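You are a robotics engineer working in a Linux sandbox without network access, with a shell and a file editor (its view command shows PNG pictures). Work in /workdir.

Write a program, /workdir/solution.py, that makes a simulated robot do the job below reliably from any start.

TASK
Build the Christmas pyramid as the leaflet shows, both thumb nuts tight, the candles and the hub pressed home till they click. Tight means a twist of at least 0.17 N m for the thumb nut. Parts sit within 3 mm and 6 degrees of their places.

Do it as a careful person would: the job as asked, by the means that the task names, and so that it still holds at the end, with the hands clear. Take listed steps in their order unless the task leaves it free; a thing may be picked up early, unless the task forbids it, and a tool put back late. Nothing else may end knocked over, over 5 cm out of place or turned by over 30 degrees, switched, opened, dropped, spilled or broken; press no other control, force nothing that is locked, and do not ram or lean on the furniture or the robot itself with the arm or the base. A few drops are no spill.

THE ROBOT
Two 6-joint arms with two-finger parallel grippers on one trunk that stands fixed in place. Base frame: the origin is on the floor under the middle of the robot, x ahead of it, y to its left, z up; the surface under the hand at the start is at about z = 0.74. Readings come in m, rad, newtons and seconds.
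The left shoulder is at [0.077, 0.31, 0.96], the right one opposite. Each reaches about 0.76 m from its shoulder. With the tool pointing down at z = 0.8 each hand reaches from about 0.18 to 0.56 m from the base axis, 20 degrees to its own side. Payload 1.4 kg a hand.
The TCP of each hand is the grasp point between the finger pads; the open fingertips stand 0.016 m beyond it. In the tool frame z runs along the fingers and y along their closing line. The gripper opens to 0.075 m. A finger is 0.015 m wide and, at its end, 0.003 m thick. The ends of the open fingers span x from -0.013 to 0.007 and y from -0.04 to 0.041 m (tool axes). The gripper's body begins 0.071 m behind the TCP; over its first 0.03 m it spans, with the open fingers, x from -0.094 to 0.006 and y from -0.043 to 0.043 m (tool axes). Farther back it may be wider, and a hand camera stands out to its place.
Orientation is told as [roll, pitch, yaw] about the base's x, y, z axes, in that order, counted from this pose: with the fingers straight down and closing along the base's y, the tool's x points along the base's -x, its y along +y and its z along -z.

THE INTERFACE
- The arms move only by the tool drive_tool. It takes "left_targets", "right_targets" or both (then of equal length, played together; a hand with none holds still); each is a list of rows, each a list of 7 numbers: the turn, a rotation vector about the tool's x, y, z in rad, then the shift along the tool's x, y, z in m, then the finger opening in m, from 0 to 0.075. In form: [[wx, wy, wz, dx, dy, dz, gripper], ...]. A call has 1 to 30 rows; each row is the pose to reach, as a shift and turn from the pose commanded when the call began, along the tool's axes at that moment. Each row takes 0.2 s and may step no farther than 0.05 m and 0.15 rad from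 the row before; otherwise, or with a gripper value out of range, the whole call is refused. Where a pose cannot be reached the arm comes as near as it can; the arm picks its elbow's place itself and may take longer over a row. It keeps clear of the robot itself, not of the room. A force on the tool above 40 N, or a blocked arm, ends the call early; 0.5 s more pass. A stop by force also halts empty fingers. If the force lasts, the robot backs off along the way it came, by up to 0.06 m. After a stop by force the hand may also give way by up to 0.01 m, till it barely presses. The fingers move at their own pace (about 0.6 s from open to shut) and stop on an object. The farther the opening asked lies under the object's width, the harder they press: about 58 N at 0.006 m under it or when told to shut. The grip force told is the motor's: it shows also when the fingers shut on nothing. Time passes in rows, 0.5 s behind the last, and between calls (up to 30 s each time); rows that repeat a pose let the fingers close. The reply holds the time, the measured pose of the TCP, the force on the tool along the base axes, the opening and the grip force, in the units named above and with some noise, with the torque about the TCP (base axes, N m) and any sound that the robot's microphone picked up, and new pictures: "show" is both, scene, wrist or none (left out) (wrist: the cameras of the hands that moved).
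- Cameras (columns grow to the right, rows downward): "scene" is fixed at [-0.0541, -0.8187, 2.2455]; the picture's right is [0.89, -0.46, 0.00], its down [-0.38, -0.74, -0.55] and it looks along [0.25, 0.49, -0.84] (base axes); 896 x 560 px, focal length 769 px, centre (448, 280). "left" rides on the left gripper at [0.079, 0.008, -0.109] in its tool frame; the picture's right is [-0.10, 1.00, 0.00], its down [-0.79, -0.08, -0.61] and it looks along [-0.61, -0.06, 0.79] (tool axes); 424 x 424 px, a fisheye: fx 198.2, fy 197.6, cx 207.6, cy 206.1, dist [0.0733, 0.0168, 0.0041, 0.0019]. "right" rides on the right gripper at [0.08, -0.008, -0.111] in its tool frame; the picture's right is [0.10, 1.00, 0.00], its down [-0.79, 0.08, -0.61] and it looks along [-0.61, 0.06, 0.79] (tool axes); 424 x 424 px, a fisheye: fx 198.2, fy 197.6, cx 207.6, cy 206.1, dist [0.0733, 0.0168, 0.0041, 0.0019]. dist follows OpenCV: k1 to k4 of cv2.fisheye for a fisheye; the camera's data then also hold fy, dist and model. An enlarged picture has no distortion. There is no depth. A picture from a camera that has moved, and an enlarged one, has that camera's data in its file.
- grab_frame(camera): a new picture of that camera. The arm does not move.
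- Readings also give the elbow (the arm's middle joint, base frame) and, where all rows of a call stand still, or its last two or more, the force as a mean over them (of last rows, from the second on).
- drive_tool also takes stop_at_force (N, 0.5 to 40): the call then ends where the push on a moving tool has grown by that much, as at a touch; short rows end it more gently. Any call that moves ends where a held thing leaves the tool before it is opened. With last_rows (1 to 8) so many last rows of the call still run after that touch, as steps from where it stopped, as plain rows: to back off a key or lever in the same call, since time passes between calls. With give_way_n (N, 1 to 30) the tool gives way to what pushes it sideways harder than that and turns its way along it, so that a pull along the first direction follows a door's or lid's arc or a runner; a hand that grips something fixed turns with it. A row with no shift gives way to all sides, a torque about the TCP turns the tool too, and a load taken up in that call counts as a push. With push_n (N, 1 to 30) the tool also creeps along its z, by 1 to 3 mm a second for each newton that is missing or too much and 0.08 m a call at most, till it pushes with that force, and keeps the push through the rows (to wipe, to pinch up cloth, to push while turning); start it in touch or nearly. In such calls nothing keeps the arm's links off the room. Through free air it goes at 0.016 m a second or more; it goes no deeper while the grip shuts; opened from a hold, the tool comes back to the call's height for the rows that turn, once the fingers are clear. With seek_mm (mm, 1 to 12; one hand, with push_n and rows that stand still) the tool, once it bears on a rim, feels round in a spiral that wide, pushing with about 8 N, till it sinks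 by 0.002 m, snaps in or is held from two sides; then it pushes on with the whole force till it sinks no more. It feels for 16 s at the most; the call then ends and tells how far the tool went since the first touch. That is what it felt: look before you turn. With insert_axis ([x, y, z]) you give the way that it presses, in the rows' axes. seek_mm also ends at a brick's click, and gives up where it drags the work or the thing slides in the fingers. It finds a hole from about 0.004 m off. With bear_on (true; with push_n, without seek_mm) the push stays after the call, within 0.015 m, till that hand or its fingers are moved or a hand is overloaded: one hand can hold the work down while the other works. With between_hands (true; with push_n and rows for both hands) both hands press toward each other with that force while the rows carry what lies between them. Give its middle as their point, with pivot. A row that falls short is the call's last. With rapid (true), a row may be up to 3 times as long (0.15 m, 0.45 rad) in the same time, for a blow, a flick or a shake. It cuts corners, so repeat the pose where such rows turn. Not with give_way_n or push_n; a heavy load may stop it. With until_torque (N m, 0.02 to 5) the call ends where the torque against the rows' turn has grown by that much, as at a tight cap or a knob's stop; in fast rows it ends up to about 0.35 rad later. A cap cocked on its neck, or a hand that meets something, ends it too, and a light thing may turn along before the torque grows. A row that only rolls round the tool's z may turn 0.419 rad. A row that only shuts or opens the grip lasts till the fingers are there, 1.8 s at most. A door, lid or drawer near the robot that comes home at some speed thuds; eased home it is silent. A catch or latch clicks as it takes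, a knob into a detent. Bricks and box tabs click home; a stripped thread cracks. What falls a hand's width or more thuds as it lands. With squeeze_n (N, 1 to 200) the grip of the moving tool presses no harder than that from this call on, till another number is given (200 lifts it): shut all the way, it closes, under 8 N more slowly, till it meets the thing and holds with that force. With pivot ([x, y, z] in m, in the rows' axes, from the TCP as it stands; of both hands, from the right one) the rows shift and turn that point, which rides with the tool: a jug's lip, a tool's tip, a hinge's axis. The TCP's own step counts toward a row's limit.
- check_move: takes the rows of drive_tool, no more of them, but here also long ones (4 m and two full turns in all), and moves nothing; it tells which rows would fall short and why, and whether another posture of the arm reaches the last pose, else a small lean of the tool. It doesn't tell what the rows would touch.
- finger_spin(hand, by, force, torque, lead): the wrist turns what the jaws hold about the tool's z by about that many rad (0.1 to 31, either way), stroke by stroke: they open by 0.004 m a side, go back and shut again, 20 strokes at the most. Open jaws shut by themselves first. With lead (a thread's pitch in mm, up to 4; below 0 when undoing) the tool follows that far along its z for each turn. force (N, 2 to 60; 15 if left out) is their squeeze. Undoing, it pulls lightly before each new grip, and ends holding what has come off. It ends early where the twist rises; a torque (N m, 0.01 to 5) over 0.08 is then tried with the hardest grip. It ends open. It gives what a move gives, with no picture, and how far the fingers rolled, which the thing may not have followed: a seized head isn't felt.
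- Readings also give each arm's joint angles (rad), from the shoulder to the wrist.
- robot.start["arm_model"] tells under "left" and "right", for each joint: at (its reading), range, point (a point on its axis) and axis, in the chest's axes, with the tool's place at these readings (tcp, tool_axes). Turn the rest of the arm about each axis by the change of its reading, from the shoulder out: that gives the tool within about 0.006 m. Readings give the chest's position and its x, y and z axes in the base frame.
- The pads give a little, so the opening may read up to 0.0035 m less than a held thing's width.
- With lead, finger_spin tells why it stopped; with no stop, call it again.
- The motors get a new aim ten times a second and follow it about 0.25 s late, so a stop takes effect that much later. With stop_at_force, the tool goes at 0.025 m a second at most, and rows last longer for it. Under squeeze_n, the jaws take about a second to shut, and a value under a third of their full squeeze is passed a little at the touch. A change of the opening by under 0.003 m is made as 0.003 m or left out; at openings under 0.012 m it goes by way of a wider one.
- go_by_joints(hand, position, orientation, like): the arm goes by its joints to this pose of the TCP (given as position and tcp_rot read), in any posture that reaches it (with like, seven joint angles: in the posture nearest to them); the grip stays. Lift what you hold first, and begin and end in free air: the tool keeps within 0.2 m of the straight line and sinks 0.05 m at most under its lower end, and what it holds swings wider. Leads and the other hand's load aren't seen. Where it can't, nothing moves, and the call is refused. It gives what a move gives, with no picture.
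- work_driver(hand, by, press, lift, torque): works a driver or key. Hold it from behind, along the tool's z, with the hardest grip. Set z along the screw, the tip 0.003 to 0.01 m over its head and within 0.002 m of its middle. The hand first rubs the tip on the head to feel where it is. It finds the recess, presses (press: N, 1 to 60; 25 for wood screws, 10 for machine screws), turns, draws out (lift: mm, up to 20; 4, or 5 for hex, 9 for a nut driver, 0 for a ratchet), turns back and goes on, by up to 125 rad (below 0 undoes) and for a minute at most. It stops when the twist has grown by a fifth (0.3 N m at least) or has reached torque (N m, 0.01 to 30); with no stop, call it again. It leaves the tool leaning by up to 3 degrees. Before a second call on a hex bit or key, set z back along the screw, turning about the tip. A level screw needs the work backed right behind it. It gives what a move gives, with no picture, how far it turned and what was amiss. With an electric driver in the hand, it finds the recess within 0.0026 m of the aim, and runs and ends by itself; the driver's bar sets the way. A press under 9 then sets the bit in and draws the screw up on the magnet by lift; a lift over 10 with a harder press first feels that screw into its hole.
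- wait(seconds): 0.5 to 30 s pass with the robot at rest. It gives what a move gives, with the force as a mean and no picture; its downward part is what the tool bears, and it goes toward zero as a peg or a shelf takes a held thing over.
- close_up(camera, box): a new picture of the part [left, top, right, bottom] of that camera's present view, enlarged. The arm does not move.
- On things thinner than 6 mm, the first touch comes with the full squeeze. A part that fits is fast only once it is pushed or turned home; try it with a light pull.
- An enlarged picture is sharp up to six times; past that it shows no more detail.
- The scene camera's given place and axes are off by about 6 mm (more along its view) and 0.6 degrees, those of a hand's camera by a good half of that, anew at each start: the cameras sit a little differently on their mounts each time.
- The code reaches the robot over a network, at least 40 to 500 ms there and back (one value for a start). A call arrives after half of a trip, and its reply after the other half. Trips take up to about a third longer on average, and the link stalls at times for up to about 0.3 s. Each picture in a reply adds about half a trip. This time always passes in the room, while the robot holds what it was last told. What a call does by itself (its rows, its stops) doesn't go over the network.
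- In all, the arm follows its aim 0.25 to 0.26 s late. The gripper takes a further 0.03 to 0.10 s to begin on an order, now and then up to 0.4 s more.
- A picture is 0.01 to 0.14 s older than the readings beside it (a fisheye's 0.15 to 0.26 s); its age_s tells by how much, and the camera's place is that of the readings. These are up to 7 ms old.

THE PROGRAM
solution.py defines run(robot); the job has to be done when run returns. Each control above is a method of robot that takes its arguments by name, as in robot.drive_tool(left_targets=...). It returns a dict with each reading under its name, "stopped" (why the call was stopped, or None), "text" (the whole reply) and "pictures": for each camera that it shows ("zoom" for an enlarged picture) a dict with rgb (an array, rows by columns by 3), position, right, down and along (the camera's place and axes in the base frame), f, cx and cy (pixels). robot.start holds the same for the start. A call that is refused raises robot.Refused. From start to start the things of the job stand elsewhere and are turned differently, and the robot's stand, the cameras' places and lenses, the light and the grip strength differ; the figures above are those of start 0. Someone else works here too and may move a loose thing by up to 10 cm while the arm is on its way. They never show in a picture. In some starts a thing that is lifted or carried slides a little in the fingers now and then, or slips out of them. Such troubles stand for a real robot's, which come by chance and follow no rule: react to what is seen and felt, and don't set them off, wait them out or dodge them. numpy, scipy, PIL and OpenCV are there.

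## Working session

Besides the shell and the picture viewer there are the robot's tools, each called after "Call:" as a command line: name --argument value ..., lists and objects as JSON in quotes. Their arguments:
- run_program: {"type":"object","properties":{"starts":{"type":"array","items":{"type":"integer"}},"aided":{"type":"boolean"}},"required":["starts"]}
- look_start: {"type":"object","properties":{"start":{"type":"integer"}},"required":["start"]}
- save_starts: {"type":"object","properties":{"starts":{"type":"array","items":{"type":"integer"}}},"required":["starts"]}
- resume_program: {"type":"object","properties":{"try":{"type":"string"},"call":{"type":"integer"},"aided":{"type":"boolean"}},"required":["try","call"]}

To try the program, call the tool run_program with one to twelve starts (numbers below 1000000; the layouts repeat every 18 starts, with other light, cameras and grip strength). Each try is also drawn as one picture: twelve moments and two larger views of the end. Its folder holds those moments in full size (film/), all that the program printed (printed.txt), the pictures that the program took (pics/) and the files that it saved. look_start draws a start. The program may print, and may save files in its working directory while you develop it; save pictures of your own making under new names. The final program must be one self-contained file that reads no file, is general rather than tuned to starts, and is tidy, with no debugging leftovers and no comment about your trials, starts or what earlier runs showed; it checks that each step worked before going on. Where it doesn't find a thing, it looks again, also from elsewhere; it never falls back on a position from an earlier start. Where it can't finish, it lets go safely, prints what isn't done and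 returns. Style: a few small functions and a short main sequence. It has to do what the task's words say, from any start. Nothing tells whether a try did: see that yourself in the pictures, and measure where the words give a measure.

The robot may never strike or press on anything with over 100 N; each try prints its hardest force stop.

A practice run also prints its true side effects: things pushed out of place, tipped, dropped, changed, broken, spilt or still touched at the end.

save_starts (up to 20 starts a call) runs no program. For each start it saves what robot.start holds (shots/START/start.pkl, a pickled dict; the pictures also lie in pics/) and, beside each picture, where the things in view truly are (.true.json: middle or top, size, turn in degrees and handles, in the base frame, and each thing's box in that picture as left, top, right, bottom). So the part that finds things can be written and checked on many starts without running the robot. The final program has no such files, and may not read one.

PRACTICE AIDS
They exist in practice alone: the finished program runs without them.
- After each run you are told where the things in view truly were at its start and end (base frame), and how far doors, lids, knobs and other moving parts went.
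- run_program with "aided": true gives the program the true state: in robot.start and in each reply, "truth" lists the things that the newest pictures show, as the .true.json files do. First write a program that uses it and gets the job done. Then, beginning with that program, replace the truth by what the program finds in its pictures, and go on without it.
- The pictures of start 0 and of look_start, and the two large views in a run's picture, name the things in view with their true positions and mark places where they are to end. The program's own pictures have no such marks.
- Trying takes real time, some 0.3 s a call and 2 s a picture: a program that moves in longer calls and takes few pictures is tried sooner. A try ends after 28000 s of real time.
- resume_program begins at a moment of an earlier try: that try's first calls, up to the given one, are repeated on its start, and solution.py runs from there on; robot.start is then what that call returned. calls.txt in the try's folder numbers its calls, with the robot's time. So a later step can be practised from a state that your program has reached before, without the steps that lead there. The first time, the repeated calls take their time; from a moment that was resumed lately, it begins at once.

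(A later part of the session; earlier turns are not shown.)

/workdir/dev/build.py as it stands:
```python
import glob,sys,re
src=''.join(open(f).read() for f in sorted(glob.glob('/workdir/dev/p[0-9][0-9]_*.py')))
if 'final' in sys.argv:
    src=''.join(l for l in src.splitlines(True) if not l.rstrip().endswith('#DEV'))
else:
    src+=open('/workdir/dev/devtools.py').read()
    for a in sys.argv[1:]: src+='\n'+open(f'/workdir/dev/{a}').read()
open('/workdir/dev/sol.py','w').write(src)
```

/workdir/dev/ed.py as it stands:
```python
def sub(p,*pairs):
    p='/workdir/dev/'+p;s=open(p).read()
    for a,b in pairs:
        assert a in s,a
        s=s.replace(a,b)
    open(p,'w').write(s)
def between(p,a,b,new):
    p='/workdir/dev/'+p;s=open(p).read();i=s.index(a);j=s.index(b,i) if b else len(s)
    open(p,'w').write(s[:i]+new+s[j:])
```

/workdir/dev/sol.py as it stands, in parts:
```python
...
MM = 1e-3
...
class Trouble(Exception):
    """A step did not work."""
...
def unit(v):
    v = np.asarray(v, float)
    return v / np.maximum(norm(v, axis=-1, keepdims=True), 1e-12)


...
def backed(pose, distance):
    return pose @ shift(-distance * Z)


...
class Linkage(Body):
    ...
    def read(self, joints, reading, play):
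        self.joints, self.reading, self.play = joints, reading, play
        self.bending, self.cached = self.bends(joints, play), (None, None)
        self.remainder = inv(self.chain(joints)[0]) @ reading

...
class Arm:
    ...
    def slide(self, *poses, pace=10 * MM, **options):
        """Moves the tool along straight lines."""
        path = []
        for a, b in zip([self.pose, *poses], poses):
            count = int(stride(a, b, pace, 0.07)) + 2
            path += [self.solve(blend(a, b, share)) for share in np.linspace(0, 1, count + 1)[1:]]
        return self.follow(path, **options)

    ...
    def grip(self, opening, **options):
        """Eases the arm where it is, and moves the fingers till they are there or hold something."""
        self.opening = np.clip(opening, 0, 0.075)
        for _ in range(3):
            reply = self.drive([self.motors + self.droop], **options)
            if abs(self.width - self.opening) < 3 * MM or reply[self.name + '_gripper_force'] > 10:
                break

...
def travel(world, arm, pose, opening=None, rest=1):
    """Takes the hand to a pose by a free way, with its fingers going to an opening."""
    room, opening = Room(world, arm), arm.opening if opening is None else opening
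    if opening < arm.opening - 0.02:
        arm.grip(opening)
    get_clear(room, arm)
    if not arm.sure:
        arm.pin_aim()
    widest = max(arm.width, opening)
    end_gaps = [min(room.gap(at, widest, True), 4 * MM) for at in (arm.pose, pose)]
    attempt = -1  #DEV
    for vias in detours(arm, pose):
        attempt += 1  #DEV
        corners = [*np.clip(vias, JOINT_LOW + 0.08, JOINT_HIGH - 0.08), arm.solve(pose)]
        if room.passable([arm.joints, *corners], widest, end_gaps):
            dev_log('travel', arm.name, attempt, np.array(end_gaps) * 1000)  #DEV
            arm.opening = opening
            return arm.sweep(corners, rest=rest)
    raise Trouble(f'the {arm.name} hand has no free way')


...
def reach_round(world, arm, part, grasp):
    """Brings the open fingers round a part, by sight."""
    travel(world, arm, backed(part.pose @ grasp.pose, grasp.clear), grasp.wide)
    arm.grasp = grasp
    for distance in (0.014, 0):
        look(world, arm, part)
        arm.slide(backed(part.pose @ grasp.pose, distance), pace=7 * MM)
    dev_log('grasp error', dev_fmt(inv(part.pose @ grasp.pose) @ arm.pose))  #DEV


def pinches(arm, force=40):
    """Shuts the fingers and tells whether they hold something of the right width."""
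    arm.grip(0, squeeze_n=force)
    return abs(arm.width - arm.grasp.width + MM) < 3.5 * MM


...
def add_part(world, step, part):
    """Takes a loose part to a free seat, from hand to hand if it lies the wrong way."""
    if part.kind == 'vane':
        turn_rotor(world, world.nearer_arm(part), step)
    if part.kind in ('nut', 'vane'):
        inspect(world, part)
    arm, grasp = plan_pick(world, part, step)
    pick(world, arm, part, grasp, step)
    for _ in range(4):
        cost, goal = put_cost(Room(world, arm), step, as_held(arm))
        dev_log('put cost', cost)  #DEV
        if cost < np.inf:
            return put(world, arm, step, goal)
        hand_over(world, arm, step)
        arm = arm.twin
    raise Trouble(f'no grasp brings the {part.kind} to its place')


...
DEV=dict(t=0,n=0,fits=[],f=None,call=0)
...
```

```bash
cd /workdir/dev; mkdir -p old38; cp p[0-9]*.py old38/; cat > /tmp/e9.py <<'EOF'
from ed import *
sub('p13_main.py', ("    for _ in range(4):\n        cost, goal = put_cost", "    for _ in range(5):\n        cost, goal = put_cost"))
sub('p10_work.py',
    ("    return abs(arm.width - arm.grasp.width + MM) < 3.5 * MM\n",
     "    return max(arm.grasp.width - 4.5 * MM, MM) < arm.width < arm.grasp.width + 2.5 * MM\n"),
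    ("""        arm.slide(backed(part.pose @ grasp.pose, distance), pace=7 * MM)
""", """        goal = backed(part.pose @ grasp.pose, distance)
        arm.slide(goal, pace=7 * MM)
        if norm((arm.pose - goal)[:3, 3]) > 0.015:
            raise Trouble(f'the {arm.name} hand does not get to the {part.kind}')
"""))
sub('p06_arm.py',
    ("            if abs(self.width - self.opening) < 3 * MM or reply[self.name + '_gripper_force'] > 10:\n",
     "            if abs(self.width - self.opening) < min(opening, 3 * MM) or reply[self.name + '_gripper_force'] > 10:\n"))
sub('p07_world.py',
    ("""    attempt = -1  #DEV
""", """    if end_gaps[1] < -0.01:
        raise Trouble(f'the {arm.name} hand has no room where it is to go')
    attempt = -1  #DEV
"""))
EOF
PYTHONPATH=/workdir/dev python3 /tmp/e9.py; python3 build.py final; wc -l sol.py; sed -n 1,480p sol.py
```

```text
2119 sol.py
"""Builds the Christmas pyramid with two arms and their hand cameras.

Every part has a small solid model. Its edges are matched to the pictures in one
Kalman filter, which also learns how far the soft arms are from their readings.
"""
import os
os.environ.setdefault('OPENBLAS_NUM_THREADS', '1')
from contextlib import contextmanager, suppress
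from functools import cache, cached_property
from itertools import islice, product
import cv2
import numpy as np
from numpy import cos, degrees, pi, radians, sin
from numpy.linalg import inv, norm
from scipy.linalg import block_diag
from scipy.spatial import ConvexHull, cKDTree
from scipy.spatial.transform import Rotation

cv2.setNumThreads(1)
MM = 1e-3
X, Y, Z = np.eye(3)
TABLE = 0.74
BOARD_TOP = TABLE + 16 * MM
RANDOM = np.random.default_rng(0)


class Trouble(Exception):
    """A step did not work."""


# ---------------------------------------------------------------- poses

def first(option):
    return option[0]


def unit(v):
    v = np.asarray(v, float)
    return v / np.maximum(norm(v, axis=-1, keepdims=True), 1e-12)


def frame(rot=None, at=(0, 0, 0)):
    pose = np.eye(4)
    if rot is not None:
        pose[:3, :3] = rot
    pose[:3, 3] = at
    return pose


def rotation(vector):
    return cv2.Rodrigues(np.array(vector, float))[0]


def rotvec(pose):
    return Rotation.from_matrix(pose[:3, :3]).as_rotvec()


def twist_of(pose):
    return np.r_[rotvec(pose), pose[:3, 3]]


def turn(vector, about=(0, 0, 0)):
    rot = rotation(vector)
    return frame(rot, about - rot @ np.asarray(about, float))


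def shift(vector):
    return frame(None, vector)


def backed(pose, distance):
    return pose @ shift(-distance * Z)


def raised(pose, height):
    return shift(height * Z) @ pose


def apply(pose, points):
    return np.asarray(points, float) @ pose[:3, :3].T + pose[:3, 3]


def swing(a, b):
    """The smallest rotation vector that takes direction a to direction b."""
    axis = np.cross(a, b)
    angle = np.arctan2(norm(axis), np.dot(a, b))
    return unit(axis if norm(axis) > 1e-9 else np.cross(a, (0.6, 0.8, 0.1))) * angle


def angle_between(a, b):
    return np.arccos(np.clip(np.dot(unit(a), unit(b)), -1, 1))


def bearing(vector):
    return np.arctan2(vector[1], vector[0])


def adjoint(pose):
    """Maps a small turn and shift in a frame's own axes to a twist about the origin."""
    rot, out = pose[:3, :3], np.zeros((6, 6))
    out[:3, :3] = out[3:, 3:] = rot
    out[3:, :3] = np.cross(pose[:3, 3], rot.T).T
    return out


def blend(a, b, share):
    return frame(a[:3, :3] @ rotation(share * rotvec(inv(a) @ b)), a[:3, 3] + share * (b - a)[:3, 3])


def stride(a, b, length, angle):
    """How many steps of a given length and angle lie between two poses."""
    return max(norm((b - a)[:3, 3]) / length, norm(rotvec(inv(a) @ b)) / angle)


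def spread(turns, shifts):
    """Six standard deviations, from degrees and millimetres."""
    return np.r_[radians(turns) * np.ones(3), MM * np.ones(3) * shifts]


# ---------------------------------------------------------------- shapes (sizes in mm)

# Mean and spread of each material's tone: log brightness, log red/green, log green/blue.
TONES = np.array([
    [-0.05, 0.00, 0.00, 0.30, 0.025, 0.025],   # table
    [0.05, 0.255, 0.165, 0.28, 0.025, 0.035],  # pine
    [-0.15, 0.375, 0.385, 0.32, 0.03, 0.06],   # beech
    [-1.10, 1.35, 0.05, 0.40, 0.35, 0.25],     # red
    [-0.50, 0.39, 0.95, 0.42, 0.06, 0.33],     # gold
    [-0.45, 0.19, 0.10, 0.42, 0.06, 0.10],     # steel
    [-0.05, 0.16, -0.02, 0.30, 0.03, 0.04],    # snow
    [-0.20, 0.24, 0.11, 0.28, 0.035, 0.06],    # wax
    [-1.35, -0.60, 0.45, 0.35, 0.28, 0.17],    # fir
    [-0.70, 0.52, 0.52, 0.30, 0.07, 0.15],     # walnut
    [-1.40, 0.45, 0.35, 0.60, 0.45, 0.40],     # dark: burnt rims, holes
    [-1.60, 0.14, -0.03, 0.45, 0.12, 0.14],    # black
    [-0.15, 0.42, 0.70, 0.40, 0.10, 0.35],     # flame
    [0.00, 0.17, 0.01, 0.35, 0.035, 0.05]])    # paper
TABLETOP, PINE, BEECH, RED, GOLD, STEEL, SNOW, WAX, FIR, WALNUT, DARK, BLACK, FLAME, PAPER = range(14)
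DEEPENING = np.zeros((len(TONES), 3))   # wood has a richer colour in the shade
DEEPENING[[PINE, BEECH]] = (0, 0.07, 0.15), (0, 0.18, 0.55)


def circle(radius, z=0.0, at=(0, 0), sides=40):
    a = np.arange(sides) * 2 * pi / sides
    return np.c_[at[0] + radius * cos(a), at[1] + radius * sin(a), np.full(sides, z)]


def rectangle(x0, x1, y0, y1, z=0.0):
    return np.array([[x0, y0, z], [x1, y0, z], [x1, y1, z], [x0, y1, z]], float)


class Shape:
    """A solid made of convex slices, with points along its edges and over its faces."""

    def __init__(self, step=1.5, spacing=2.5):
        self.step, self.spacing, self.edges, self.slices, self.skin = step, spacing, [], [], []

    def edge(self, a, b, normals, material, crease=False, hole=False):
        count = int(norm(b - a) / self.step + 0.6) or 1
        if norm(b - a) > 1e-6:
            points = (a + np.outer((np.arange(count) + 0.5) / count, b - a)) * MM
            facts = [*unit(b - a), *normals[0], *normals[1], material, crease, hole]
            self.edges.append(np.c_[points, np.tile(facts, (count, 1))])

    def cover(self, ring, other, normals, material):
        along, across = (np.linspace(0, 1, int(norm(d, axis=1).max() / self.spacing) + 2)[:, None, None]
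                         for d in (np.roll(ring, -1, 0) - ring, other - ring))
        a, b = (r + along * (np.roll(r, -1, 0) - r) for r in (ring, other))
        points = (a + across[..., None] * (b - a)) * MM
        normals = np.broadcast_to(normals, points.shape).reshape(-1, 3)
        self.skin.append(np.c_[points.reshape(-1, 3), normals, np.full(len(normals), material)])

    def loft(self, rings, material, side=None, creases=()):
        """Joins rings that run anticlockwise, from the bottom up."""
        rings, side = np.array(rings, float), material if side is None else side
        after = np.roll(rings, -1, 1)
        walls = unit(np.cross(after[1:] - rings[:-1], rings[1:] - after[:-1]))
        up = unit(np.cross(rings[-1], after[-1]).sum(0))
        faces = [np.tile(-up, (len(rings[0]), 1)), *walls, np.tile(up, (len(rings[0]), 1))]
        for k, ring in enumerate(rings):
            for i, corner in enumerate(ring):
                self.edge(corner, after[k, i], (faces[k][i], faces[k + 1][i]), side, k in creases)
                if k:
                    self.edge(rings[k - 1, i], corner, (faces[k][i - 1], faces[k][i]), side)
            if k and np.dot(ring[0] - rings[k - 1, 0], up) > 1e-6:
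                normals = np.vstack([faces[k], up, -up])
                corners = np.vstack(rings[k - 1:k + 1]) * MM
                self.slices.append((np.c_[normals, (corners @ normals.T).max(0)], material, side))
                self.cover(rings[k - 1], ring, faces[k], side)
        for k in (0, -1):
            self.cover(rings[k], np.tile(rings[k].mean(0), (len(rings[k]), 1)), faces[k], material)
        return self

    def lathe(self, profile, material, at=(0, 0), sides=32, creases=()):
        return self.loft([circle(r, z, at, sides) for r, z in profile], material, creases=creases)

    def box(self, x0, x1, y0, y1, z0, z1, material, pose=np.eye(4), creases=()):
        return self.loft([apply(pose, rectangle(x0, x1, y0, y1, z)) for z in (z0, z1)], material, creases=creases)

    def hole(self, outline, normal, material):
        for a, b in zip(outline, np.roll(outline, 1, 0)):
            self.edge(a, b, (normal, unit(outline.mean(0) - (a + b) / 2)), material, hole=True)
        return self

    def done(self):
        edges, skin = np.vstack(self.edges), np.vstack(self.skin)
        self.points, self.tangents, self.one, self.other = np.split(edges[:, :12], 4, axis=1)
        self.material, self.crease, self.is_hole = edges[:, 12].astype(int), *(edges[:, 13:].T > 0)
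        most = max(len(s[0]) for s in self.slices)
        self.planes = np.array([np.vstack([p[:1]] * (most - len(p)) + [p]) for p, _, _ in self.slices], 'f4')
        self.paint = np.array([s[1:] for s in self.slices])
        self.middle = (skin[:, :3].min(0) + skin[:, :3].max(0)) / 2
        self.radius = norm(skin[:, :3] - self.middle, axis=1).max()
        cells = np.round(skin[:, :6] / ([self.spacing * MM] * 3 + [1.5] * 3))
        self.skin = skin[np.unique(cells, axis=0, return_index=True)[1]]
        self.cloud = self.skin[:, :3]
        return self

    def cast(self, origin, rays):
        """How far each unit ray goes till it meets the solid, and what it meets."""
        reach, material = np.full(len(rays), np.inf), np.zeros(len(rays), int)
        offset = self.middle - origin
        near = np.flatnonzero(offset @ offset - np.maximum(rays @ offset, 0) ** 2 < self.radius ** 2)
        if len(near):
            normals = self.planes[..., :3]
            rate = np.tensordot(rays[near].astype('f4'), normals, (1, 2)) + np.float32(1e-9)
            crossing = (self.planes[..., 3] - normals @ origin.astype('f4')) / rate
            entries = np.where(rate < 0, crossing, np.float32(-9))
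            entry = entries.max(2)
            entry[(entry > np.where(rate > 0, crossing, np.float32(9)).min(2)) | (entry < 0)] = np.inf
            first, rows = entry.argmin(1), np.arange(len(near))
            on_wall = entries[rows, first].argmax(1) < normals.shape[1] - 2
            reach[near], material[near] = entry[rows, first], self.paint[first, on_wall.astype(int)]
        return reach, material


def base_shape():
    shape = Shape().lathe([(77.65, 0), (77.7, 12.7), (75.6, 15.5)], BEECH, sides=48)
    shape.lathe([(12, 15.5), (11, 28)], GOLD).hole(circle(3.15, 28, sides=16), Z, GOLD)
    for at in (-62, 62):
        shape.lathe([(2.93, 15.5), (2.93, 122.1), (1.7, 124)], STEEL, (0, at), 24)
        shape.lathe([(8.5, 15.5), (11.05, 28.8)], GOLD, (at, 0)).hole(circle(6.15, 28.8, (at, 0), 24), Z, GOLD)
    return shape


def turntable_shape():
    shape = Shape().lathe([(1.5, 0), (2.95, 1.9), (2.95, 132.1), (1.5, 134)], STEEL, sides=24)
    for at in circle(29, sides=3):
        shape.lathe([(11.1, 21.1), (5.1, 33.4), (8.55, 33.4), (2.8, 44.3), (6, 44.3), (0.5, 56.2)], FIR, at, 16)
    return shape.lathe([(43.6, 10.5), (43.6, 15)], SNOW, sides=48, creases=(1,))


def column_shape():
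    half = [(9.2, -43), (9.9, -42.2), (9.9, -30), (7.8, -25.9), (9.4, -21), (7.4, -15.4)]
    shape = Shape().lathe(half + [(8.3, 0)] + [(r, -z) for r, z in half[::-1]], RED)
    return shape.hole(circle(3.6, 43, sides=16), Z, RED).hole(circle(3.6, -43, sides=16), -Z, RED)


def candle_shape():
    return Shape(1).lathe([(5.9, 0), (5.9, 50)], WAX).lathe([(1.6, 50), (3.25, 54.4), (0.6, 64)], FLAME)


def bar_shape():
    corners = np.array([(1, 1), (-1, 1), (-1, -1), (1, -1)]) * (69.7, 5.75)
    outline = np.vstack([circle(6.15, 0, at, 32)[np.arange(8 * k, 8 * k + 9) % 32] for k, at in enumerate(corners)])
    shape = Shape().loft([outline - 5 * Z, outline + 5 * Z], WALNUT)
    for x, face in product((-62, 0, 62), (-1, 1)):
        shape.hole(circle(3.7, 5 * face, (x, 0), 16), face * Z, WALNUT)
    return shape


def nut_shape():
    shape = Shape(1, 2).lathe([(8, 0), (8.2, 3.2), (12.3, 7.2), (12.3, 18.8), (6, 25)], GOLD, creases=(0, 4))
    return shape.hole(circle(3, sides=16), -Z, GOLD)


def hub_shape():
    shape = Shape(1).lathe([(27, 0), (27, 16.3), (26, 17.4)], RED, sides=48)
    for k in range(6):
        shape.hole(apply(turn(Z * k * pi / 3), rectangle(15.9, 22.2, -3.15, 3.15, 17.4)), Z, RED)
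    shape.lathe([(6.5, 17.4), (6.7, 35), (7.8, 40.4), (1, 49.5)], GOLD)
    return shape.hole(circle(3, sides=16), -Z, RED)


def vane_shape():
    shape = Shape(1.5, 2).box(-5, 36.8, -4.4, 4.4, 0, 16, BEECH, creases=(1,))
    shape.loft([rectangle(-w, w, -w, w, z) for w, z in ((2, -11), (2.9, -10), (2.9, 0))], BEECH)
    blade = [(32.9, -7), (78.9, -20), (88.9, -14), (88.9, 14), (78.9, 20), (32.9, 7)]
    pitch = frame(rotation(X * pi / 6), 12 * Z)
    return shape.loft([apply(pitch, np.c_[blade, [z] * 6]) for z in (-1.5, 1.5)], PINE, DARK, creases=(0, 1))


def board_shape():
    return Shape(3, 4).box(-139.9, 139.9, -104.8, 104.8, 0, 16, PINE)


def leaflet_shape():
    shape = Shape(5, 7).box(0, 2, -213, 213, 0, 298, PAPER, turn(Y * radians(28)))
    return shape.box(0, 174, -213, 213, 0, 2, PAPER)


def finger_shape(side):
    """A finger in the tool's axes, with its pad at y = 0."""
    levels = [(-63, -91, 10, 2.8, 22), (-51, -91, 9.8, 2.8, 21.5), (-44, -65, 9.3, 2.1, 19), (-34, -47, 8.7, 1.3, 15),
              (-18, -32, 7.7, 0, 9), (-2, -18, 6.9, 0, 5.2), (16, -5.5, 6, 0, 2.7)]
    return Shape(1, 4).loft([rectangle(x0, x1, *sorted((side * y0, side * y1)), z)
                             for z, x0, x1, y0, y1 in levels], BLACK)


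def palm_shape(side):
    shape = Shape(9, 11).box(-98, 10, -43, 43, -89, -62, BLACK).box(-96, -76, -20, 20, -110, -89, BLACK)
    shape.lathe([(30, -200), (30, -89)], BLACK, (-44, 0), 16)
    return shape.box(-15, 76, 8 * side - 6, 8 * side + 6, -128, -116, BLACK)


def lens_shape(side):
    return Shape(9, 11).box(74, 100, 8 * side - 13, 8 * side + 13, -134, -108, BLACK)


SHAPES = {make.__name__[:-6]: make().done() for make in (
    base_shape, turntable_shape, column_shape, candle_shape, bar_shape, nut_shape, hub_shape, vane_shape,
    board_shape, leaflet_shape)}
KIT = dict(base=1, board=2, leaflet=1, turntable=1, hub=1, column=2, bar=1, nut=2, vane=6, candle=2)
CLICKING = 'candle', 'hub'


# ---------------------------------------------------------------- the filter

class Belief:
    """The joint covariance of all bodies' small errors."""

    def __init__(self):
        self.cov, self.bodies = np.zeros((0, 0)), []

    def add(self, body, doubt):
        self.cov = block_diag(self.cov, np.diag(np.square(doubt)))
        self.bodies.append(body)
        return slice(len(self.cov) - len(doubt), len(self.cov))

    def estimates(self):
        return [body.local for body in self.bodies]

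    def step(self, estimates, change):
        for body, local in zip(self.bodies, estimates):
            body.local = body.stepped(local, change[body.slot])

    @contextmanager
    def on_trial(self):
        """What is learned within is dropped again."""
        estimates, cov = self.estimates(), self.cov.copy()
        yield
        self.step(estimates, np.zeros(len(cov)))
        self.cov = cov

    def absorb(self, estimates, link, information, pull):
        """Takes in a measurement of link @ errors that is given by its normal equations."""
        shared = self.cov @ link.T
        gain = shared @ inv(np.eye(len(link)) + information @ link @ shared)
        self.step(estimates, gain @ pull)
        self.cov -= gain @ information @ shared.T
        self.cov = (self.cov + self.cov.T) / 2


class Body:
    """Something with an uncertain pose in the frame of its parent, or of the room."""

    def __init__(self, belief, local, doubt, parent=None):
        self.belief, self.local, self.parent = belief, local, parent
        self.slot = belief.add(self, doubt)

    @property
    def pose(self):
        return self.parent.pose @ self.local if self.parent else self.local

    def stepped(self, local, change):
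        return local @ frame(rotation(change[:3]), change[3:])

    def twist(self):
        """How each error in the belief moves this body."""
        twist = self.parent.twist() if self.parent else np.zeros((6, len(self.belief.cov)))
        twist[:, self.slot] += adjoint(self.pose)
        return twist

    def link(self, other):
        """How each error moves this body against another one, in its own axes."""
        return adjoint(inv(self.pose)) @ (self.twist() - (other.twist() if other else 0))

    def loosen(self, doubt, about=None):
        axes = np.eye(6) if about is None else adjoint(inv(self.pose) @ about)
        self.belief.cov[self.slot, self.slot] += axes @ np.diag(np.square(doubt)) @ axes.T

    def fade(self, share):
        self.belief.cov[self.slot] *= share
        self.belief.cov[:, self.slot] *= share

    def put(self, local, doubt, parent=None):
        self.local, self.parent = local, parent
        self.fade(0)
        self.loosen(doubt)

    def attach(self, parent):
        change = np.eye(len(self.belief.cov))
        change[self.slot] = self.link(parent)
        self.belief.cov = change @ self.belief.cov @ change.T
        self.local, self.parent = inv(parent.pose) @ self.pose if parent else self.pose, parent

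    def tie(self, pose, doubt, other=None):
        """Takes in that the body is at this pose, as far as the doubt in its own axes allows."""
        weight = np.diag(doubt ** -2.0)
        self.belief.absorb(self.belief.estimates(), self.link(other), weight, weight @ twist_of(inv(self.pose) @ pose))


class Part(Body):
    """It is known once it is found, fitted while it sits in its seat, and fast once it has clicked or is tight."""

    def __init__(self, belief, kind, shape=None):
        super().__init__(belief, np.eye(4), np.zeros(6))
        self.kind, self.shape, self.turned = kind, shape or SHAPES[kind], 0
        self.known = self.fitted = self.fast = False

    @property
    def load(self):
        return [body for body in self.belief.bodies if body.parent is self]

    @property
    def middle(self):
        return apply(self.pose, self.shape.middle)

    @property
    def cloud(self):
        return apply(self.pose, self.shape.cloud)

    def surrounds(self, point):
        offset = apply(inv(self.pose), point) - self.shape.middle
        return (np.abs(offset) < np.ptp(self.shape.cloud, axis=0) / 2 + 4 * MM).all()

    def forget(self):
        self.put(self.pose, np.zeros(6))
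        self.known = self.fitted = False

    def unsettle(self, scale=1):
        """Allows for the ways in which the part may have moved unseen."""
        if self.kind in ('base', 'board', 'leaflet') and not self.parent:
            self.loosen(scale * spread((0.1, 0.1, 5), (5, 5, 0.1)))
        elif self.fitted:
            self.loosen(spread((1, 1, 12 * scale if self.kind == 'turntable' else 1), (0.3, 0.3, 1)))
            self.parent.unsettle(scale)
        elif self.parent:
            self.loosen(scale * spread((2, 7, 2), (3, 0.7, 4)), self.parent.pose)
        else:
            self.loosen(scale * spread(5, (4, 4, 2)), shift(self.middle))

    @property
    def solid(self):
        return self.shape, self.pose


# ---------------------------------------------------------------- pictures

def tone_of(rgb):
    red, green, blue = np.moveaxis(np.log(rgb + np.float32(8)), -1, 0)
    return np.stack([(red + green + blue) / 3, red - green, green - blue], -1)


def table_tone(rgb):
    """The tone of the green table top, against which all other tones are told."""
    tone = tone_of(cv2.blur(rgb, (5, 5)).astype('f4'))
    bright = tone[tone[..., 0] > 4.6]
    green = bright[bright[:, 1] < np.percentile(bright[:, 1], 5) + 0.045]
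    return np.r_[5.14, np.median(green[:, 1:], axis=0)].astype('f4')


def likeness(tone, material):
    away, width = tone - TONES[material, :3], TONES[material, 3:] + (0, 0.02, 0.03)
    return (1 + np.square((away + away[..., :1] * DEEPENING[material]) / width).sum(-1) / 8) ** -2


class View:
    """One picture with its lens; the camera is a body whose pose the filter keeps."""
```

```bash
cd /workdir/dev; sed -n 480,665p sol.py; cat p08_finder.py | grep -v '#DEV$'
```

```text
    def __init__(self, picture, camera=None, white=0):
        self.camera, self.white, self.rgb = camera, white, picture['rgb']
        self.focal = np.array([picture['f'], picture.get('fy', picture['f'])], 'f4')
        self.centre = np.array([picture['cx'], picture['cy']], 'f4') - 0.5
        self.size = np.array(self.rgb.shape[1::-1])
        self.bend = np.array(picture['dist'], 'f4') if picture.get('model') == 'fisheye' else None
        self.smooth = cv2.GaussianBlur(self.rgb.astype('f4'), (0, 0), 0.7)
        self.free = np.pad(np.ones(self.size[::-1] - 8, bool), 4)
        if self.bend is not None:
            self.free &= norm(self.pixels() - self.centre, axis=-1) < 225

    @cached_property
    def likenesses(self):
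        """How much each pixel, at half the size, looks like each material."""
        tone = tone_of(cv2.resize(self.smooth, None, fx=0.5, fy=0.5, interpolation=cv2.INTER_AREA)) - self.white
        return np.array([likeness(tone, material) for material in range(len(TONES))], 'f2')

    def pixels(self):
        return np.indices(self.size).T

    def warp(self, theta):
        return theta * (1 + np.polyval(self.bend[::-1], theta ** 2) * theta ** 2)

    def project(self, local):
        if self.bend is None:
            return self.centre + self.focal * local[..., :2] / np.maximum(local[..., 2:], 1e-3)
        off = np.hypot(local[..., :1], local[..., 1:2]) + 1e-12
        return self.centre + self.focal * local[..., :2] / off * self.warp(np.arctan2(off, local[..., 2:]))

    def rays(self, pixels):
        flat = (pixels - self.centre) / self.focal
        if self.bend is None:
            return unit(np.c_[flat, np.ones(len(flat))])
        table = np.linspace(0, 1.6, 800)
        theta = np.interp(norm(flat, axis=1), self.warp(table), table)[:, None]
        return np.c_[unit(flat) * sin(theta), cos(theta)]

    def index(self, pixels):
        column, row = np.moveaxis(np.clip(pixels + 0.5, 0, self.size[0] - 1).astype(int), -1, 0)
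        return row, column

    def holds(self, pixels):
        return self.free[self.index(pixels)]

    def colours(self, pixels):
        return cv2.remap(self.smooth, pixels.astype('f4'), None, cv2.INTER_LINEAR, borderMode=cv2.BORDER_REPLICATE)


def cast(solids, origin, rays):
    """Distance, material and number of the first solid along each ray; the table is number -1."""
    reach = np.where(rays[:, 2] < -0.02, (TABLE - origin[2]) / np.minimum(rays[:, 2], -0.02), 9.0)
    material, number = np.full(len(rays), TABLETOP), np.full(len(rays), -1)
    for k, (shape, pose) in enumerate(solids):
        found, paint = shape.cast(pose[:3, :3].T @ (origin - pose[:3, 3]), rays @ pose[:3, :3])
        nearer = found < reach
        reach[nearer], material[nearer], number[nearer] = found[nearer], paint[nearer], k
    return reach, material, number


class Outline:
    """The edge points of one solid that a view should show, with their normals in the picture."""

    def __init__(self, view, shape, pose, solids):
        self.view, eye = view, view.camera.pose
        local = inv(eye) @ pose
        sight = unit(apply(inv(local), (0, 0, 0)) - shape.points)
        one, other = (np.einsum('ij,ij->i', normal, sight) for normal in (shape.one, shape.other))
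        rim = (one * other < 0) & ~shape.is_hole
        keep = np.flatnonzero(rim | (np.where(shape.is_hole, one, np.minimum(one, other) * shape.crease) > 0.15))
        points = apply(local, shape.points[keep])
        pixels = view.project(points)
        seen = np.flatnonzero(view.holds(pixels) & (points[:, 2] > 0.02))
        gap = np.clip(np.ptp(pixels[seen], axis=0).max() / 35, 2, 8) if len(seen) else 1
        seen = seen[np.unique(np.round(pixels[seen] / gap) @ (1, 4096), return_index=True)[1]]
        keep, points, pixels = keep[seen], points[seen], pixels[seen]
        hole = shape.is_hole[keep]
        slope = np.stack([view.project(points + 1e-5 * axis) - pixels for axis in local[:3, :3].T], -1) / 1e-5
        along = np.einsum('nij,nj->ni', slope, shape.tangents[keep])
        normal = unit(along[:, ::-1] * (1, -1))
        gain = np.einsum('ni,nij->nj', normal, slope)
        outward = shape.other[keep] + shape.one[keep] * ~hole[:, None]
        sign = np.where(np.einsum('nj,nj->n', gain, outward) < 0, -1, 1)[:, None]
        normal, gain, scale = normal * sign, gain * sign, norm(gain, axis=1)
        reach, behind, number = cast(solids, eye[:3, 3], view.rays(pixels + 1.5 * normal) @ eye[:3, :3].T)
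        depth, paint = shape.cast(apply(inv(local), (0, 0, 0)), view.rays(pixels - 1.5 * normal) @ local[:3, :3])
        inside = np.where(np.isfinite(depth) & ~hole, paint, shape.material[keep])
        slack = 0.5 * MM + np.where(rim[keep], 1.5, 7) / scale
        ok = ((reach > norm(points, axis=1) - slack) | (number < 0)) & (norm(along, axis=1) > 0.25 * scale)
        self.index, self.pixels, self.normal, self.scale = keep[ok], pixels[ok], normal[ok], scale[ok]
        self.inside, self.outside = inside[ok], np.where(hole, DARK, behind)[ok]
        self.rows = np.c_[np.cross(shape.points[self.index], gain[ok]), gain[ok]]
        self.sight = apply(inv(local), (0, 0, 0)) - shape.middle

    def edges(self, reach):
        """Where edges cross each normal within reach, in pixels, and how well they suit the outline."""
        steps, side = np.arange(-reach - 2, reach + 3), self.normal[:, None, ::-1] * (1, -1)
        line = self.pixels[:, None] + steps[:, None] * self.normal[:, None]
        rgb = sum(self.view.colours(line + k * side) for k in (-1.2, 0, 1.2)) / 3
        tone = tone_of(rgb) - self.view.white
        rise = norm(rgb[:, 2:] - rgb[:, :-2], axis=-1)
        before, here, after = rise[:, :-2], rise[:, 1:-1], rise[:, 2:]
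        peak = (here >= after) & (here > before)
        place = steps[2:-2] + peak * 0.5 * (before - after) / np.minimum(before - 2 * here + after, -1e-6)
        jump = norm((tone[:, 3:-1] - tone[:, 1:-3]) * (0.45, 1, 1), axis=-1)
        inside, outside = likeness(tone[:, :-4], self.inside[:, None]), likeness(tone[:, 4:], self.outside[:, None])
        return place, peak * np.clip((jump - 0.012) / 0.1, 0, 1) * (0.08 + inside) * (0.25 + 0.75 * outside)


def best_step(rows, strength, mean, cov, blur):
    """Samples the motions that the belief allows for the one that puts most points on edges."""
    values, vectors = np.linalg.eigh(cov)
    root = vectors * np.sqrt(np.maximum(values, 0))
    moves, reach = (rows @ root).astype('f4'), strength.shape[1] // 2
    starts = (rows @ mean + reach + 0.5).astype('f4')
    centre, width, lines = np.zeros(len(mean)), np.eye(len(mean)), np.arange(len(rows)) * (2 * reach + 1)
    for sigma in np.geomspace(max(blur, 1.3), 1.3, 5):
        near = cv2.GaussianBlur(strength.astype('f4'), (0, 1), sigma, borderType=cv2.BORDER_CONSTANT)
        merit = np.log(0.06 + near * (2.5 * sigma)).ravel() * min(1, 60 / len(rows))
        tries = centre + RANDOM.standard_normal((500, len(mean))) @ width.T
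        places = np.clip(starts + tries.astype('f4') @ moves.T, 0, 2 * reach).astype(int)
        score = merit[lines + places].sum(1) - 0.5 * np.square(tries).sum(1)
        best = tries[np.argsort(-score)[:25]]
        centre = (best.mean(0) + best[0]) / 2
        width = np.linalg.cholesky(0.85 * np.cov(best.T) + 0.15 * width @ width.T + 1e-9 * np.eye(len(mean)))
    return mean + root @ best[0]


class Fit:
    """The change of the estimates that lays a part's outline on the edges in a view."""

    def __init__(self, world, part, view):
        self.belief, self.part, self.before = world.belief, part, world.belief.estimates()
        self.change, self.expected = np.zeros(len(self.belief.cov)), 0
        for stage in range(5):
            self.outline, self.share, self.count = Outline(view, part.shape, part.pose, world.solids(view)), 0.0, 0
            self.expected = self.expected or len(self.outline.rows)
            if len(self.outline.rows) < 10 or self.improve(0.4 ** stage) < 0.7 + 0.3 * stage:
                break
        self.belief.step(self.before, 0 * self.change)

    def improve(self, trust):
        outline, rows = self.outline, self.outline.rows
        self.link = self.part.link(outline.view.camera)
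        shared = self.belief.cov @ self.link.T
        cov, mean = self.link @ shared, -self.link @ self.change
        doubt = trust * np.sqrt(np.mean(np.sum(rows @ cov * rows, axis=1)))
        place, strength = outline.edges(int(np.clip(4 * doubt, 5, 70)))
        step = best_step(rows, strength, mean * (trust == 1), cov * trust ** 2, doubt / 2) if doubt > 1.2 else 0 * mean
        noise = (0.5 ** 2 + (0.08 * MM * outline.scale) ** 2) * max(1, len(rows) / 30)
        for sigma in (2.2, 1.6, 1.2, 1.0, 1.0):
            match = strength * np.exp(-0.5 * np.square((place - (rows @ step)[:, None]) / sigma))
            total = match.sum(1)
            weight, offset = total / (total + 0.03), (match * place).sum(1) / (total + 1e-9)
            self.information = rows.T * (weight / noise) @ rows
            self.pull = rows.T @ (weight / noise * offset) - self.information @ mean
            gain = np.linalg.solve(np.eye(6) + self.information @ cov, self.pull)
            step = mean + cov @ gain
        self.change = shared @ gain
        self.belief.step(self.before, self.change)
        plain = np.where(outline.inside == outline.outside, 0.3, 1)
        self.share, self.count = np.average(total / (total + 0.06), weights=plain), len(rows)
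        return np.sqrt(np.mean(np.square(rows @ step)))

    def keep(self):
        """The models' sizes are not exact, so the distance from the camera counts for less."""
        depth = np.r_[0, 0, 0, self.outline.sight * 0.13 * MM / self.part.shape.radius]
        soften = inv(np.eye(6) + self.information @ (np.diag(spread(0.08, 0.08) ** 2) + np.outer(depth, depth)))
        self.belief.absorb(self.before, self.link, soften @ self.information, soften @ self.pull)


# ---------------------------------------------------------------- the arms

DOWN = np.diag([-1.0, 1, -1])
JOINT_PLACES = np.array([[0.06, 0, 0], [0.08, 0, 0], [0.08, 0, 0.264], [0.325, 0, 0.324], [0.325, 0, 0.25],
                         [0.325, 0, 0.2147]])
JOINT_ZERO = np.array([0, 0, pi / 2, pi / 2, pi / 2, 0])
JOINT_LOW = np.array([-1.5, -1.0, 0.45, -1.536, 0.035, -2.059])
JOINT_HIGH = np.array([1.5, 2.06, 3.05, 1.536, 3.107, 2.059])
STIFFNESS = np.array([80.0, 80, 80, 10, 10, 10])
DRAW_IN = np.array([0, -0.49, 1, -0.51, 0, 0])   # bends the elbow, keeping the tool's bearing and pitch
LIFT = np.array([0, -0.25, -0.6, 0.5, 0, 0])
MOST_LEAD = 0.118
BALL = unit([corner for corner in product((-1, 0, 1), repeat=3) if any(corner)])




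# ---------------------------------------------------------------- finding things

FLAT = 'board', 'leaflet', 'base'
TELLING = dict(board=PINE, leaflet=PAPER, base=BEECH, turntable=FIR, hub=RED, column=RED, bar=WALNUT, nut=GOLD,
               candle=FLAME, vane=BEECH)
DOUBTS = dict(board=spread((0.03, 0.03, 4), (15, 15, 0.2)), base=spread((0.03, 0.03, 6), (8, 8, 0.1)),
              leaflet=spread((0.03, 1, 3), (10, 10, 0.2)), hub=spread((4, 4, 7), 2), vane=spread((8, 3, 3), 2),
              nut=spread(10, 2))


def find_fingers(world, arm):
    """Learns how the camera sits on the hand, and its colour cast."""
    for opening in (0.075, 0.02):
        arm.grip(opening)
        arm.rest()
        tips = np.vstack([apply(finger.pose, [0.016 * Z, -0.02 * Z]) for finger in arm.fingers])
        view = arm.shoot()
        view.white = arm.white = table_tone(view.rgb)
        world.see(view, arm.fingers)
        world.see(arm.shoot(tips), arm.fingers)


def render(view, solids):
    """For every fourth pixel each way: the point that it shows, that point's material, and whether it is the table."""
    eye, grid = view.camera.pose, view.pixels()[2::4, 2::4] - 0.5
    rays = view.rays(grid.reshape(-1, 2)) @ eye[:3, :3].T
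    reach, material, number = cast(solids, eye[:3, 3], rays)
    layers = eye[:3, 3] + reach[:, None] * rays, material, number < 0
    return [layer.reshape(grid.shape[:2] + layer.shape[1:]) for layer in layers]


def widened(mask, scale):
    return cv2.dilate(mask.astype('u1').repeat(scale, 0).repeat(scale, 1), np.ones((scale + 1, scale + 1))) > 0


def station(arm, eye, boxes):
    """Some views from where the hand is. The camera's pose stays in the filter as an eye, to be improved later."""
    eye.put(np.eye(4), np.zeros(6), arm.camera)
    eye.attach(None)
    views = [View(arm.picture(box), eye, arm.white) for box in boxes]
    for view in views:
        view.free &= ~widened(~render(view, arm.solids())[2], 4)
    return views


def survey(world, outward):
    """Pictures from all round, place by place; each time from other places, and some of them farther out."""
    stations, stray = [], (world.rim is not None) * np.array([0.02, 0.04, 0, 6, 6, 12])
    for arm in world.arms:
        for place in SURVEY + RANDOM.uniform(-stray, stray):
            place[1] += RANDOM.uniform(0, outward)
            place = place * (1, arm.side, 1, arm.side, 1, arm.side)
            travel(world, arm, tool_pose(place[:3], *radians(place[3:])), 0.02, rest=2)
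            stations.append(station(arm, world.eyes[len(stations)], TILES))
        park(world, arm)
    return stations


def table_rim(views):
    """The lines that bound the table top."""
    cells, votes = np.mgrid[0.1:1:0.005, -0.8:0.8:0.005, TABLE:1].reshape(3, -1).T, 0
    for view in views:
        row, column = view.index(view.project(apply(inv(view.camera.pose), cells)))
        votes += view.free[row, column] * (view.likenesses[TABLETOP, row // 2, column // 2].astype('f4') - 0.3)
    return ConvexHull(cells[votes > 0.8, :2]).equations


class Clue:
    """How much better each of some materials would explain each pixel of a view than the known things do."""

    def __init__(self, world, view, kind, materials):
        self.view, self.eye, like = view, view.camera.pose, view.likenesses.astype('f4')
        points, paint, is_table = render(view, [part.solid for part in world.known()])
        explained = np.max([like[known] * widened(paint == known, 2) for known in np.unique(paint)], axis=0)
        explained = np.maximum(explained, like[PINE] * (kind == 'base'))
        usable = view.free[::2, ::2] & ~widened((is_table & (world.inside(points) < 0)) | (paint == PAPER), 2)
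        self.reach = norm(points - self.eye[:3, 3], axis=-1).astype('f4').repeat(2, 0).repeat(2, 1).ravel() + 2 * MM
        self.gains = (usable * np.log((like[materials] + 0.03) / (explained + 0.03))).reshape(len(materials), -1)

    def gain(self, local, layers):
        row, column = self.view.index(self.view.project(local))
        cell = row // 2 * (self.view.size[0] // 2) + column // 2
        return self.gains.ravel()[cell + layers * len(self.reach)] * (norm(local, axis=-1) < self.reach[cell])

    def suspects(self, layer, heights):
        """Points at some heights on rays through pixels that speak for a material."""
        gains = np.maximum(self.gains[layer], 0) ** 2 + 1e-9
        chosen = RANDOM.choice(len(gains), len(heights), p=gains / gains.sum())
        pixels = self.view.pixels()[::2, ::2].reshape(-1, 2)[chosen]
        rays = self.view.rays(pixels + 0.5) @ self.eye[:3, :3].T
        return self.eye[:3, 3] + rays * ((heights - self.eye[2, 3]) / rays[:, 2])[:, None]


def frames(turns, shifts):
    poses = np.tile(np.eye(4), (len(turns), 1, 1))
    poses[:, :3, :3], poses[:, :3, 3] = Rotation.from_rotvec(turns).as_matrix(), shifts
    return poses


def sharpness(view, points):
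    """How well a view shows some points: its pixels to a millimetre there, less for each point that is out of it."""
    local = apply(inv(view.camera.pose), points)
    return view.holds(view.project(local)).mean() ** 2 * view.focal[0] * MM / norm(local.mean(0))


def telling_points(kind):
    return SHAPES[kind].cloud[SHAPES[kind].skin[:, 6] == TELLING[kind]]


class Search:
    """Looks for things of one kind, by the tones of their faces in all pictures."""

    def __init__(self, world, stations, kind):
        self.world, self.kind, self.shape, self.flat = world, kind, SHAPES[kind], kind in FLAT
        materials, layers = np.unique(self.shape.skin[:, 6].astype(int), return_inverse=True)
        self.skin, self.layer = np.c_[self.shape.skin[:, :6], layers], list(materials).index(TELLING[kind])
        self.telling = telling_points(kind)
        self.stations = [[Clue(world, view, kind, materials) for view in views[:1 if self.flat else 3]]
                         for views in stations]

    def places(self):
        """Points that several pictures show in the thing's most telling material, the surest first."""
        top = self.telling[:, 2].max() if self.flat else 0.07
        clues = [clue for station in self.stations for clue in station]
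        points = np.vstack([clue.suspects(self.layer, TABLE + RANDOM.uniform(0, top, 1000)) for clue in clues])
        known = [part.cloud for part in self.world.known() if part.kind != 'board'] + [0 * Z]
        beside = cKDTree(np.vstack(known)).query(points, distance_upper_bound=4 * MM)[0]
        points = points[(self.world.inside(points) > 0) & (beside == np.inf)]
        votes = sum(clue.gain(apply(inv(clue.eye), points).astype('f4'), self.layer) for clue in clues)
        points = points[np.argsort(-votes)[:(votes > 0).sum()]]
        while len(points):
            yield points[0]
            points = points[norm(points - points[0], axis=1) > max(0.5 * self.shape.radius, 0.02)]

    def scores(self, poses, clues, count):
        skin = self.skin[RANDOM.permutation(len(self.skin))[:count]]
        points, normals, total = np.c_[skin[:, :3], np.ones(len(skin))].T.astype('f4'), skin[:, 3:6].T.astype('f4'), 0
        for clue in clues:
            seen = (inv(clue.eye) @ poses).astype('f4')[:, :3]
            local = (seen.swapaxes(0, 1).reshape(-1, 4) @ points).reshape(3, len(poses), -1).transpose(1, 2, 0)
            facing = -np.einsum('pij,pi->pj', seen[..., :3], unit(seen[..., 3])).astype('f4') @ normals
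            total += (clue.gain(local, skin[:, 6].astype(int)) * np.maximum(facing, 0)).mean(1)
        return total - 100 * np.maximum(TABLE - (poses[:, 2] @ points).min(1) - 2 * MM, 0)

    def unlike(self, poses, count):
        """The first few poses that differ in attitude."""
        chosen, symmetries = [], np.array(SYMMETRIES.get(self.kind, FLIPS[:2]))[:, :3, :3]
        while len(poses) and len(chosen) < count:
            chosen.append(poses[0])
            poses = poses[np.einsum('pij,sij->ps', poses[:, :3, :3], poses[0, :3, :3] @ symmetries).max(1) < 2.5]
        return np.array(chosen)

    def poses_at(self, place):
        """Some good poses that cover a point: many tries, of which the best are varied ever less."""
        ball = place + 0.6 * self.shape.radius * BALL
        clues = [max(station, key=lambda clue: sharpness(clue.view, ball)) for station in self.stations]
        clues = sorted(clues, key=lambda clue: -sharpness(clue.view, ball))[:6]
        count, pivot = 1000, shift(self.telling.mean(0))
        tilts = (RANDOM.random((count, 1)) < 0.7 * (not self.flat)) * Rotation.random(count, RANDOM).as_rotvec()
        poses = (frames(np.outer(RANDOM.uniform(-pi, pi, count), Z), place)
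                 @ frames(tilts, 0) @ frames(0 * tilts, -RANDOM.choice(self.telling, count)))
        levers = np.array([norm(np.cross(self.shape.cloud - pivot[:3, 3], axis), axis=1).mean() for axis in (X, Y, Z)])
        flips, count = Rotation.create_group('O').as_rotvec(), 300
        for stage, size in enumerate(np.geomspace(0.12 * self.shape.radius + MM, 0.6 * MM, 14)):
            if self.flat:
                poses[:, 2, 3] = TABLE
            scores = self.scores(poses, clues, 60 + 15 * stage)
            best = self.unlike(poses[np.argsort(-scores)], max(14 - stage, 4))
            turns = np.clip(RANDOM.normal(0, size, (count, 3)) / levers, -0.6, 0.6)
            flipped = RANDOM.random(count) < 0.2 * (stage < 9)
            turns[flipped] += RANDOM.choice(flips, flipped.sum())
            changes = frames(turns * (Z if self.flat else 1), RANDOM.normal(0, size, (count, 3)))
            poses = np.vstack([best, RANDOM.choice(best, count) @ pivot @ changes @ inv(pivot)])
        if self.kind == 'hub':
            return [best[0] @ spin for spin in SPINS[:4]]
        return [pose @ FLIPS[int(self.kind == 'base' and pose[0, 0] < 0)] for pose in best]


def confirm(world, views, part):
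    """Fits a part in the pictures that show it, the best first, and tells how well its outline matches them."""
    cloud = part.cloud[::20]
    rated = sorted([(sharpness(view, cloud), k) for k, view in enumerate(views)], reverse=True)
    shares, counts = [0], [20]
    for rating, k in rated[:99 if part.kind in FLAT else 8]:
        if rating > 0.08:
            fit = Fit(world, part, views[k])
            if fit.share > GOOD_FIT + 0.05:
                fit.keep()
            shares.append(fit.share)
            counts.append(fit.expected * views[k].focal[0] / 200)
    return np.average(shares, weights=counts)


def assume(world, views, part, pose, doubt):
    """Takes a part to lie near a pose; tells how well the pictures bear out the part or the load that hides it."""
    part.put(pose, np.zeros(6))
    part.loosen(doubt, pose @ shift(part.shape.middle * (part.kind not in FLAT)))
    part.known = True
    matches = [confirm(world, views, each) for each in [part] + part.load]
    return max(matches[0], np.mean(matches) + 0.15 * bool(part.load))


def levelled(kind, pose):
    """The pose made upright, about the telling part and without turning the x axis aside."""
    pivot = shift(telling_points(kind).mean(0))
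    return frame(rotation(Z * bearing(pose[:, 0])), (pose @ pivot)[:3, 3]) @ inv(pivot)


def best_match(world, views, part, poses):
    """The match, pose and doubt of the guess that the edges bear out best; an upright one gets a start."""
    def tried(pose, level):
        doubt = DOUBTS.get(part.kind, spread(5, 2)) * np.where(level, (0.05, 0.05, 1, 1, 1, 1), 1)
        for _ in range(2):
            with world.belief.on_trial():
                match, pose, part.known = assume(world, views, part, pose, doubt), part.pose, False
            if match < 0.5:
                break
        return match + 0.025 * level - np.mean(world.sunk(part.kind, pose) > 6 * MM), pose, doubt

    guesses = sorted([tried(pose, False) for pose in poses], key=first, reverse=True)
    guesses += [tried(levelled(part.kind, guess[1]), True) for guess in guesses[:2] if part.kind not in FLAT]
    return max(guesses, key=first)


def accept(world, views, part, match, pose, doubt):
    part.forget()
    if match > 0.62:
        assume(world, views, part, pose, doubt)
        sunk = world.sunk(part.kind, part.pose)
        part.local = shift(sunk[sunk < 5 * MM].max(initial=0) * Z) @ part.local


def find(world, stations, kind, seats):
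    """Tries likely places for the missing parts of a kind; a fair match or a seat counts if no good match turns up."""
    def is_new(point):
        return not any(part.known and part.surrounds(point) for part in world.all(kind))

    def take(guess):
        if world.missing(kind) and is_new(apply(guess[1], search.telling.mean(0))):
            accept(world, views, world.missing(kind)[0], *guess)

    search, views, fair = Search(world, stations, kind), sum(stations, []), []
    for place in islice(filter(is_new, search.places()), 2 * len(world.missing(kind)) + 9):
        fair.append(best_match(world, views, world.missing(kind)[0], search.poses_at(place)))
        if fair[-1][0] > 0.72:
            take(fair.pop())
        if not world.missing(kind):
            return
    for seat in seats:
        match, *rest = best_match(world, views, world.missing(kind)[0], seat @ SYMMETRIES[kind][:8])
        fair.append((match + 0.1, *rest))
    for guess in sorted(fair, key=first, reverse=True):
        take(guess)


def find_spin(world, views, turntable):
    """The turntable spins at a touch, so every way that it may face is tried."""
    def match(spin):
        with world.belief.on_trial():
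            turntable.local = turntable.local @ spin
            return confirm(world, views, turntable) + 0.05 * (spin is SPINS[0])

    turntable.local = turntable.local @ max(SPINS[-3:] + SPINS[:5], key=match)


def recheck(world, views, part, at_work):
    """Looks whether a part is still where it was. What is fast or built in is only measured anew."""
    if part.parent:
        part.unsettle()
        if part.kind == 'turntable':
            find_spin(world, views, part)
        match = confirm(world, views, part)
        if match < 0.4 and at_work and not part.fast:
            part.forget()
    else:
        fitted = part.fitted
        match, pose, doubt = best_match(world, views, part, [part.pose])
        accept(world, views, part, match - 0.05 * (part.kind not in FLAT), pose, doubt)
        part.fitted = fitted and part.known


def take_stock(world, step):
    """Looks all round for every thing, and again from other places if some are missing."""
    for arm in world.arms:
        find_fingers(world, arm)
    for outward in (0, 0.2):
        stations = survey(world, outward)
        for kind in KIT:
            for part in world.all(kind):
                if part.known:
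                    recheck(world, sum(stations, []), part, kind == step.kind)
            if world.missing(kind):
                if kind in FLAT:
                    world.rim = table_rim([views[0] for views in stations])
                find(world, stations, kind, step.host.pose @ step.seats if kind == step.kind else [])
        if all(part.known for part in world.parts):
            return
```

```bash
cd /workdir/dev; python3 - <<'EOF'
import ast,re
src=open('sol.py').read()
t=ast.parse(src)
names=[n.id for n in ast.walk(t) if isinstance(n,ast.Name) and isinstance(n.ctx,ast.Load)]+[n.attr for n in ast.walk(t) if isinstance(n,ast.Attribute) and isinstance(n.ctx,ast.Load)]
defs=[n.name for n in ast.walk(t) if isinstance(n,(ast.FunctionDef,ast.ClassDef))]
st=[n.id for n in ast.walk(t) if isinstance(n,ast.Name) and isinstance(n.ctx,ast.Store)]+[n.attr for n in ast.walk(t) if isinstance(n,ast.Attribute) and isinstance(n.ctx,ast.Store)]
imps=[a.asname or a.name for n in ast.walk(t) if isinstance(n,(ast.Import,ast.ImportFrom)) for a in n.names]
print('unused', sorted({d for d in defs+st+imps if d not in names}))
print('long', [i for i,l in enumerate(src.splitlines(),1) if len(l)>120])
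print([l for l in src.splitlines() if re.search(r'dev_|DEV|RESUME|truth|open\(',l)])
EOF
cp sol.py ../solution.py; python3 -c "
import sys; sys.path.insert(0,'/workdir'); import solution; print('ok')"; cp ../solution.py /workdir/dev/final_039.py
```

```text
unused ['_', 'angle_between', 'degrees', 'run']
long []
[]
ok
```

```bash
cd /workdir/dev; grep -n "angle_between" *.py | grep -v -E "^(sol|final)" | cut -c1-140; cat > /tmp/e10.py <<'EOF'
from ed import *
sub('p01_maths.py', ("from numpy import cos, degrees, pi, radians, sin\n", "from numpy import cos, pi, radians, sin\nfrom numpy import degrees  #DEV\n"),
 ("""def angle_between(a, b):
    return np.arccos(np.clip(np.dot(unit(a), unit(b)), -1, 1))


""", ""))
EOF
PYTHONPATH=/workdir/dev python3 /tmp/e10.py; python3 build.py final; grep -n "degrees" sol.py; cp sol.py ../solution.py; cp sol.py final_039.py; cd ..; python3 -c "import solution; print('ok')"; wc -l solution.py
```

```text
p01_maths.py:90:def angle_between(a, b):
112:    """Six standard deviations, from degrees and millimetres."""
974:# Where the left hand looks from, the right one opposite: x, y, z, and roll, pitch, yaw in degrees.
1437:# The pads close along its y, unless angles in degrees follow, which turn the pinch about its x and z.
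1474:        pinch = frame(Rotation.from_euler('xz', angles or (0, 0), degrees=True).as_matrix(), (x * MM, 0, z * MM))
ok
2115 solution.py
```

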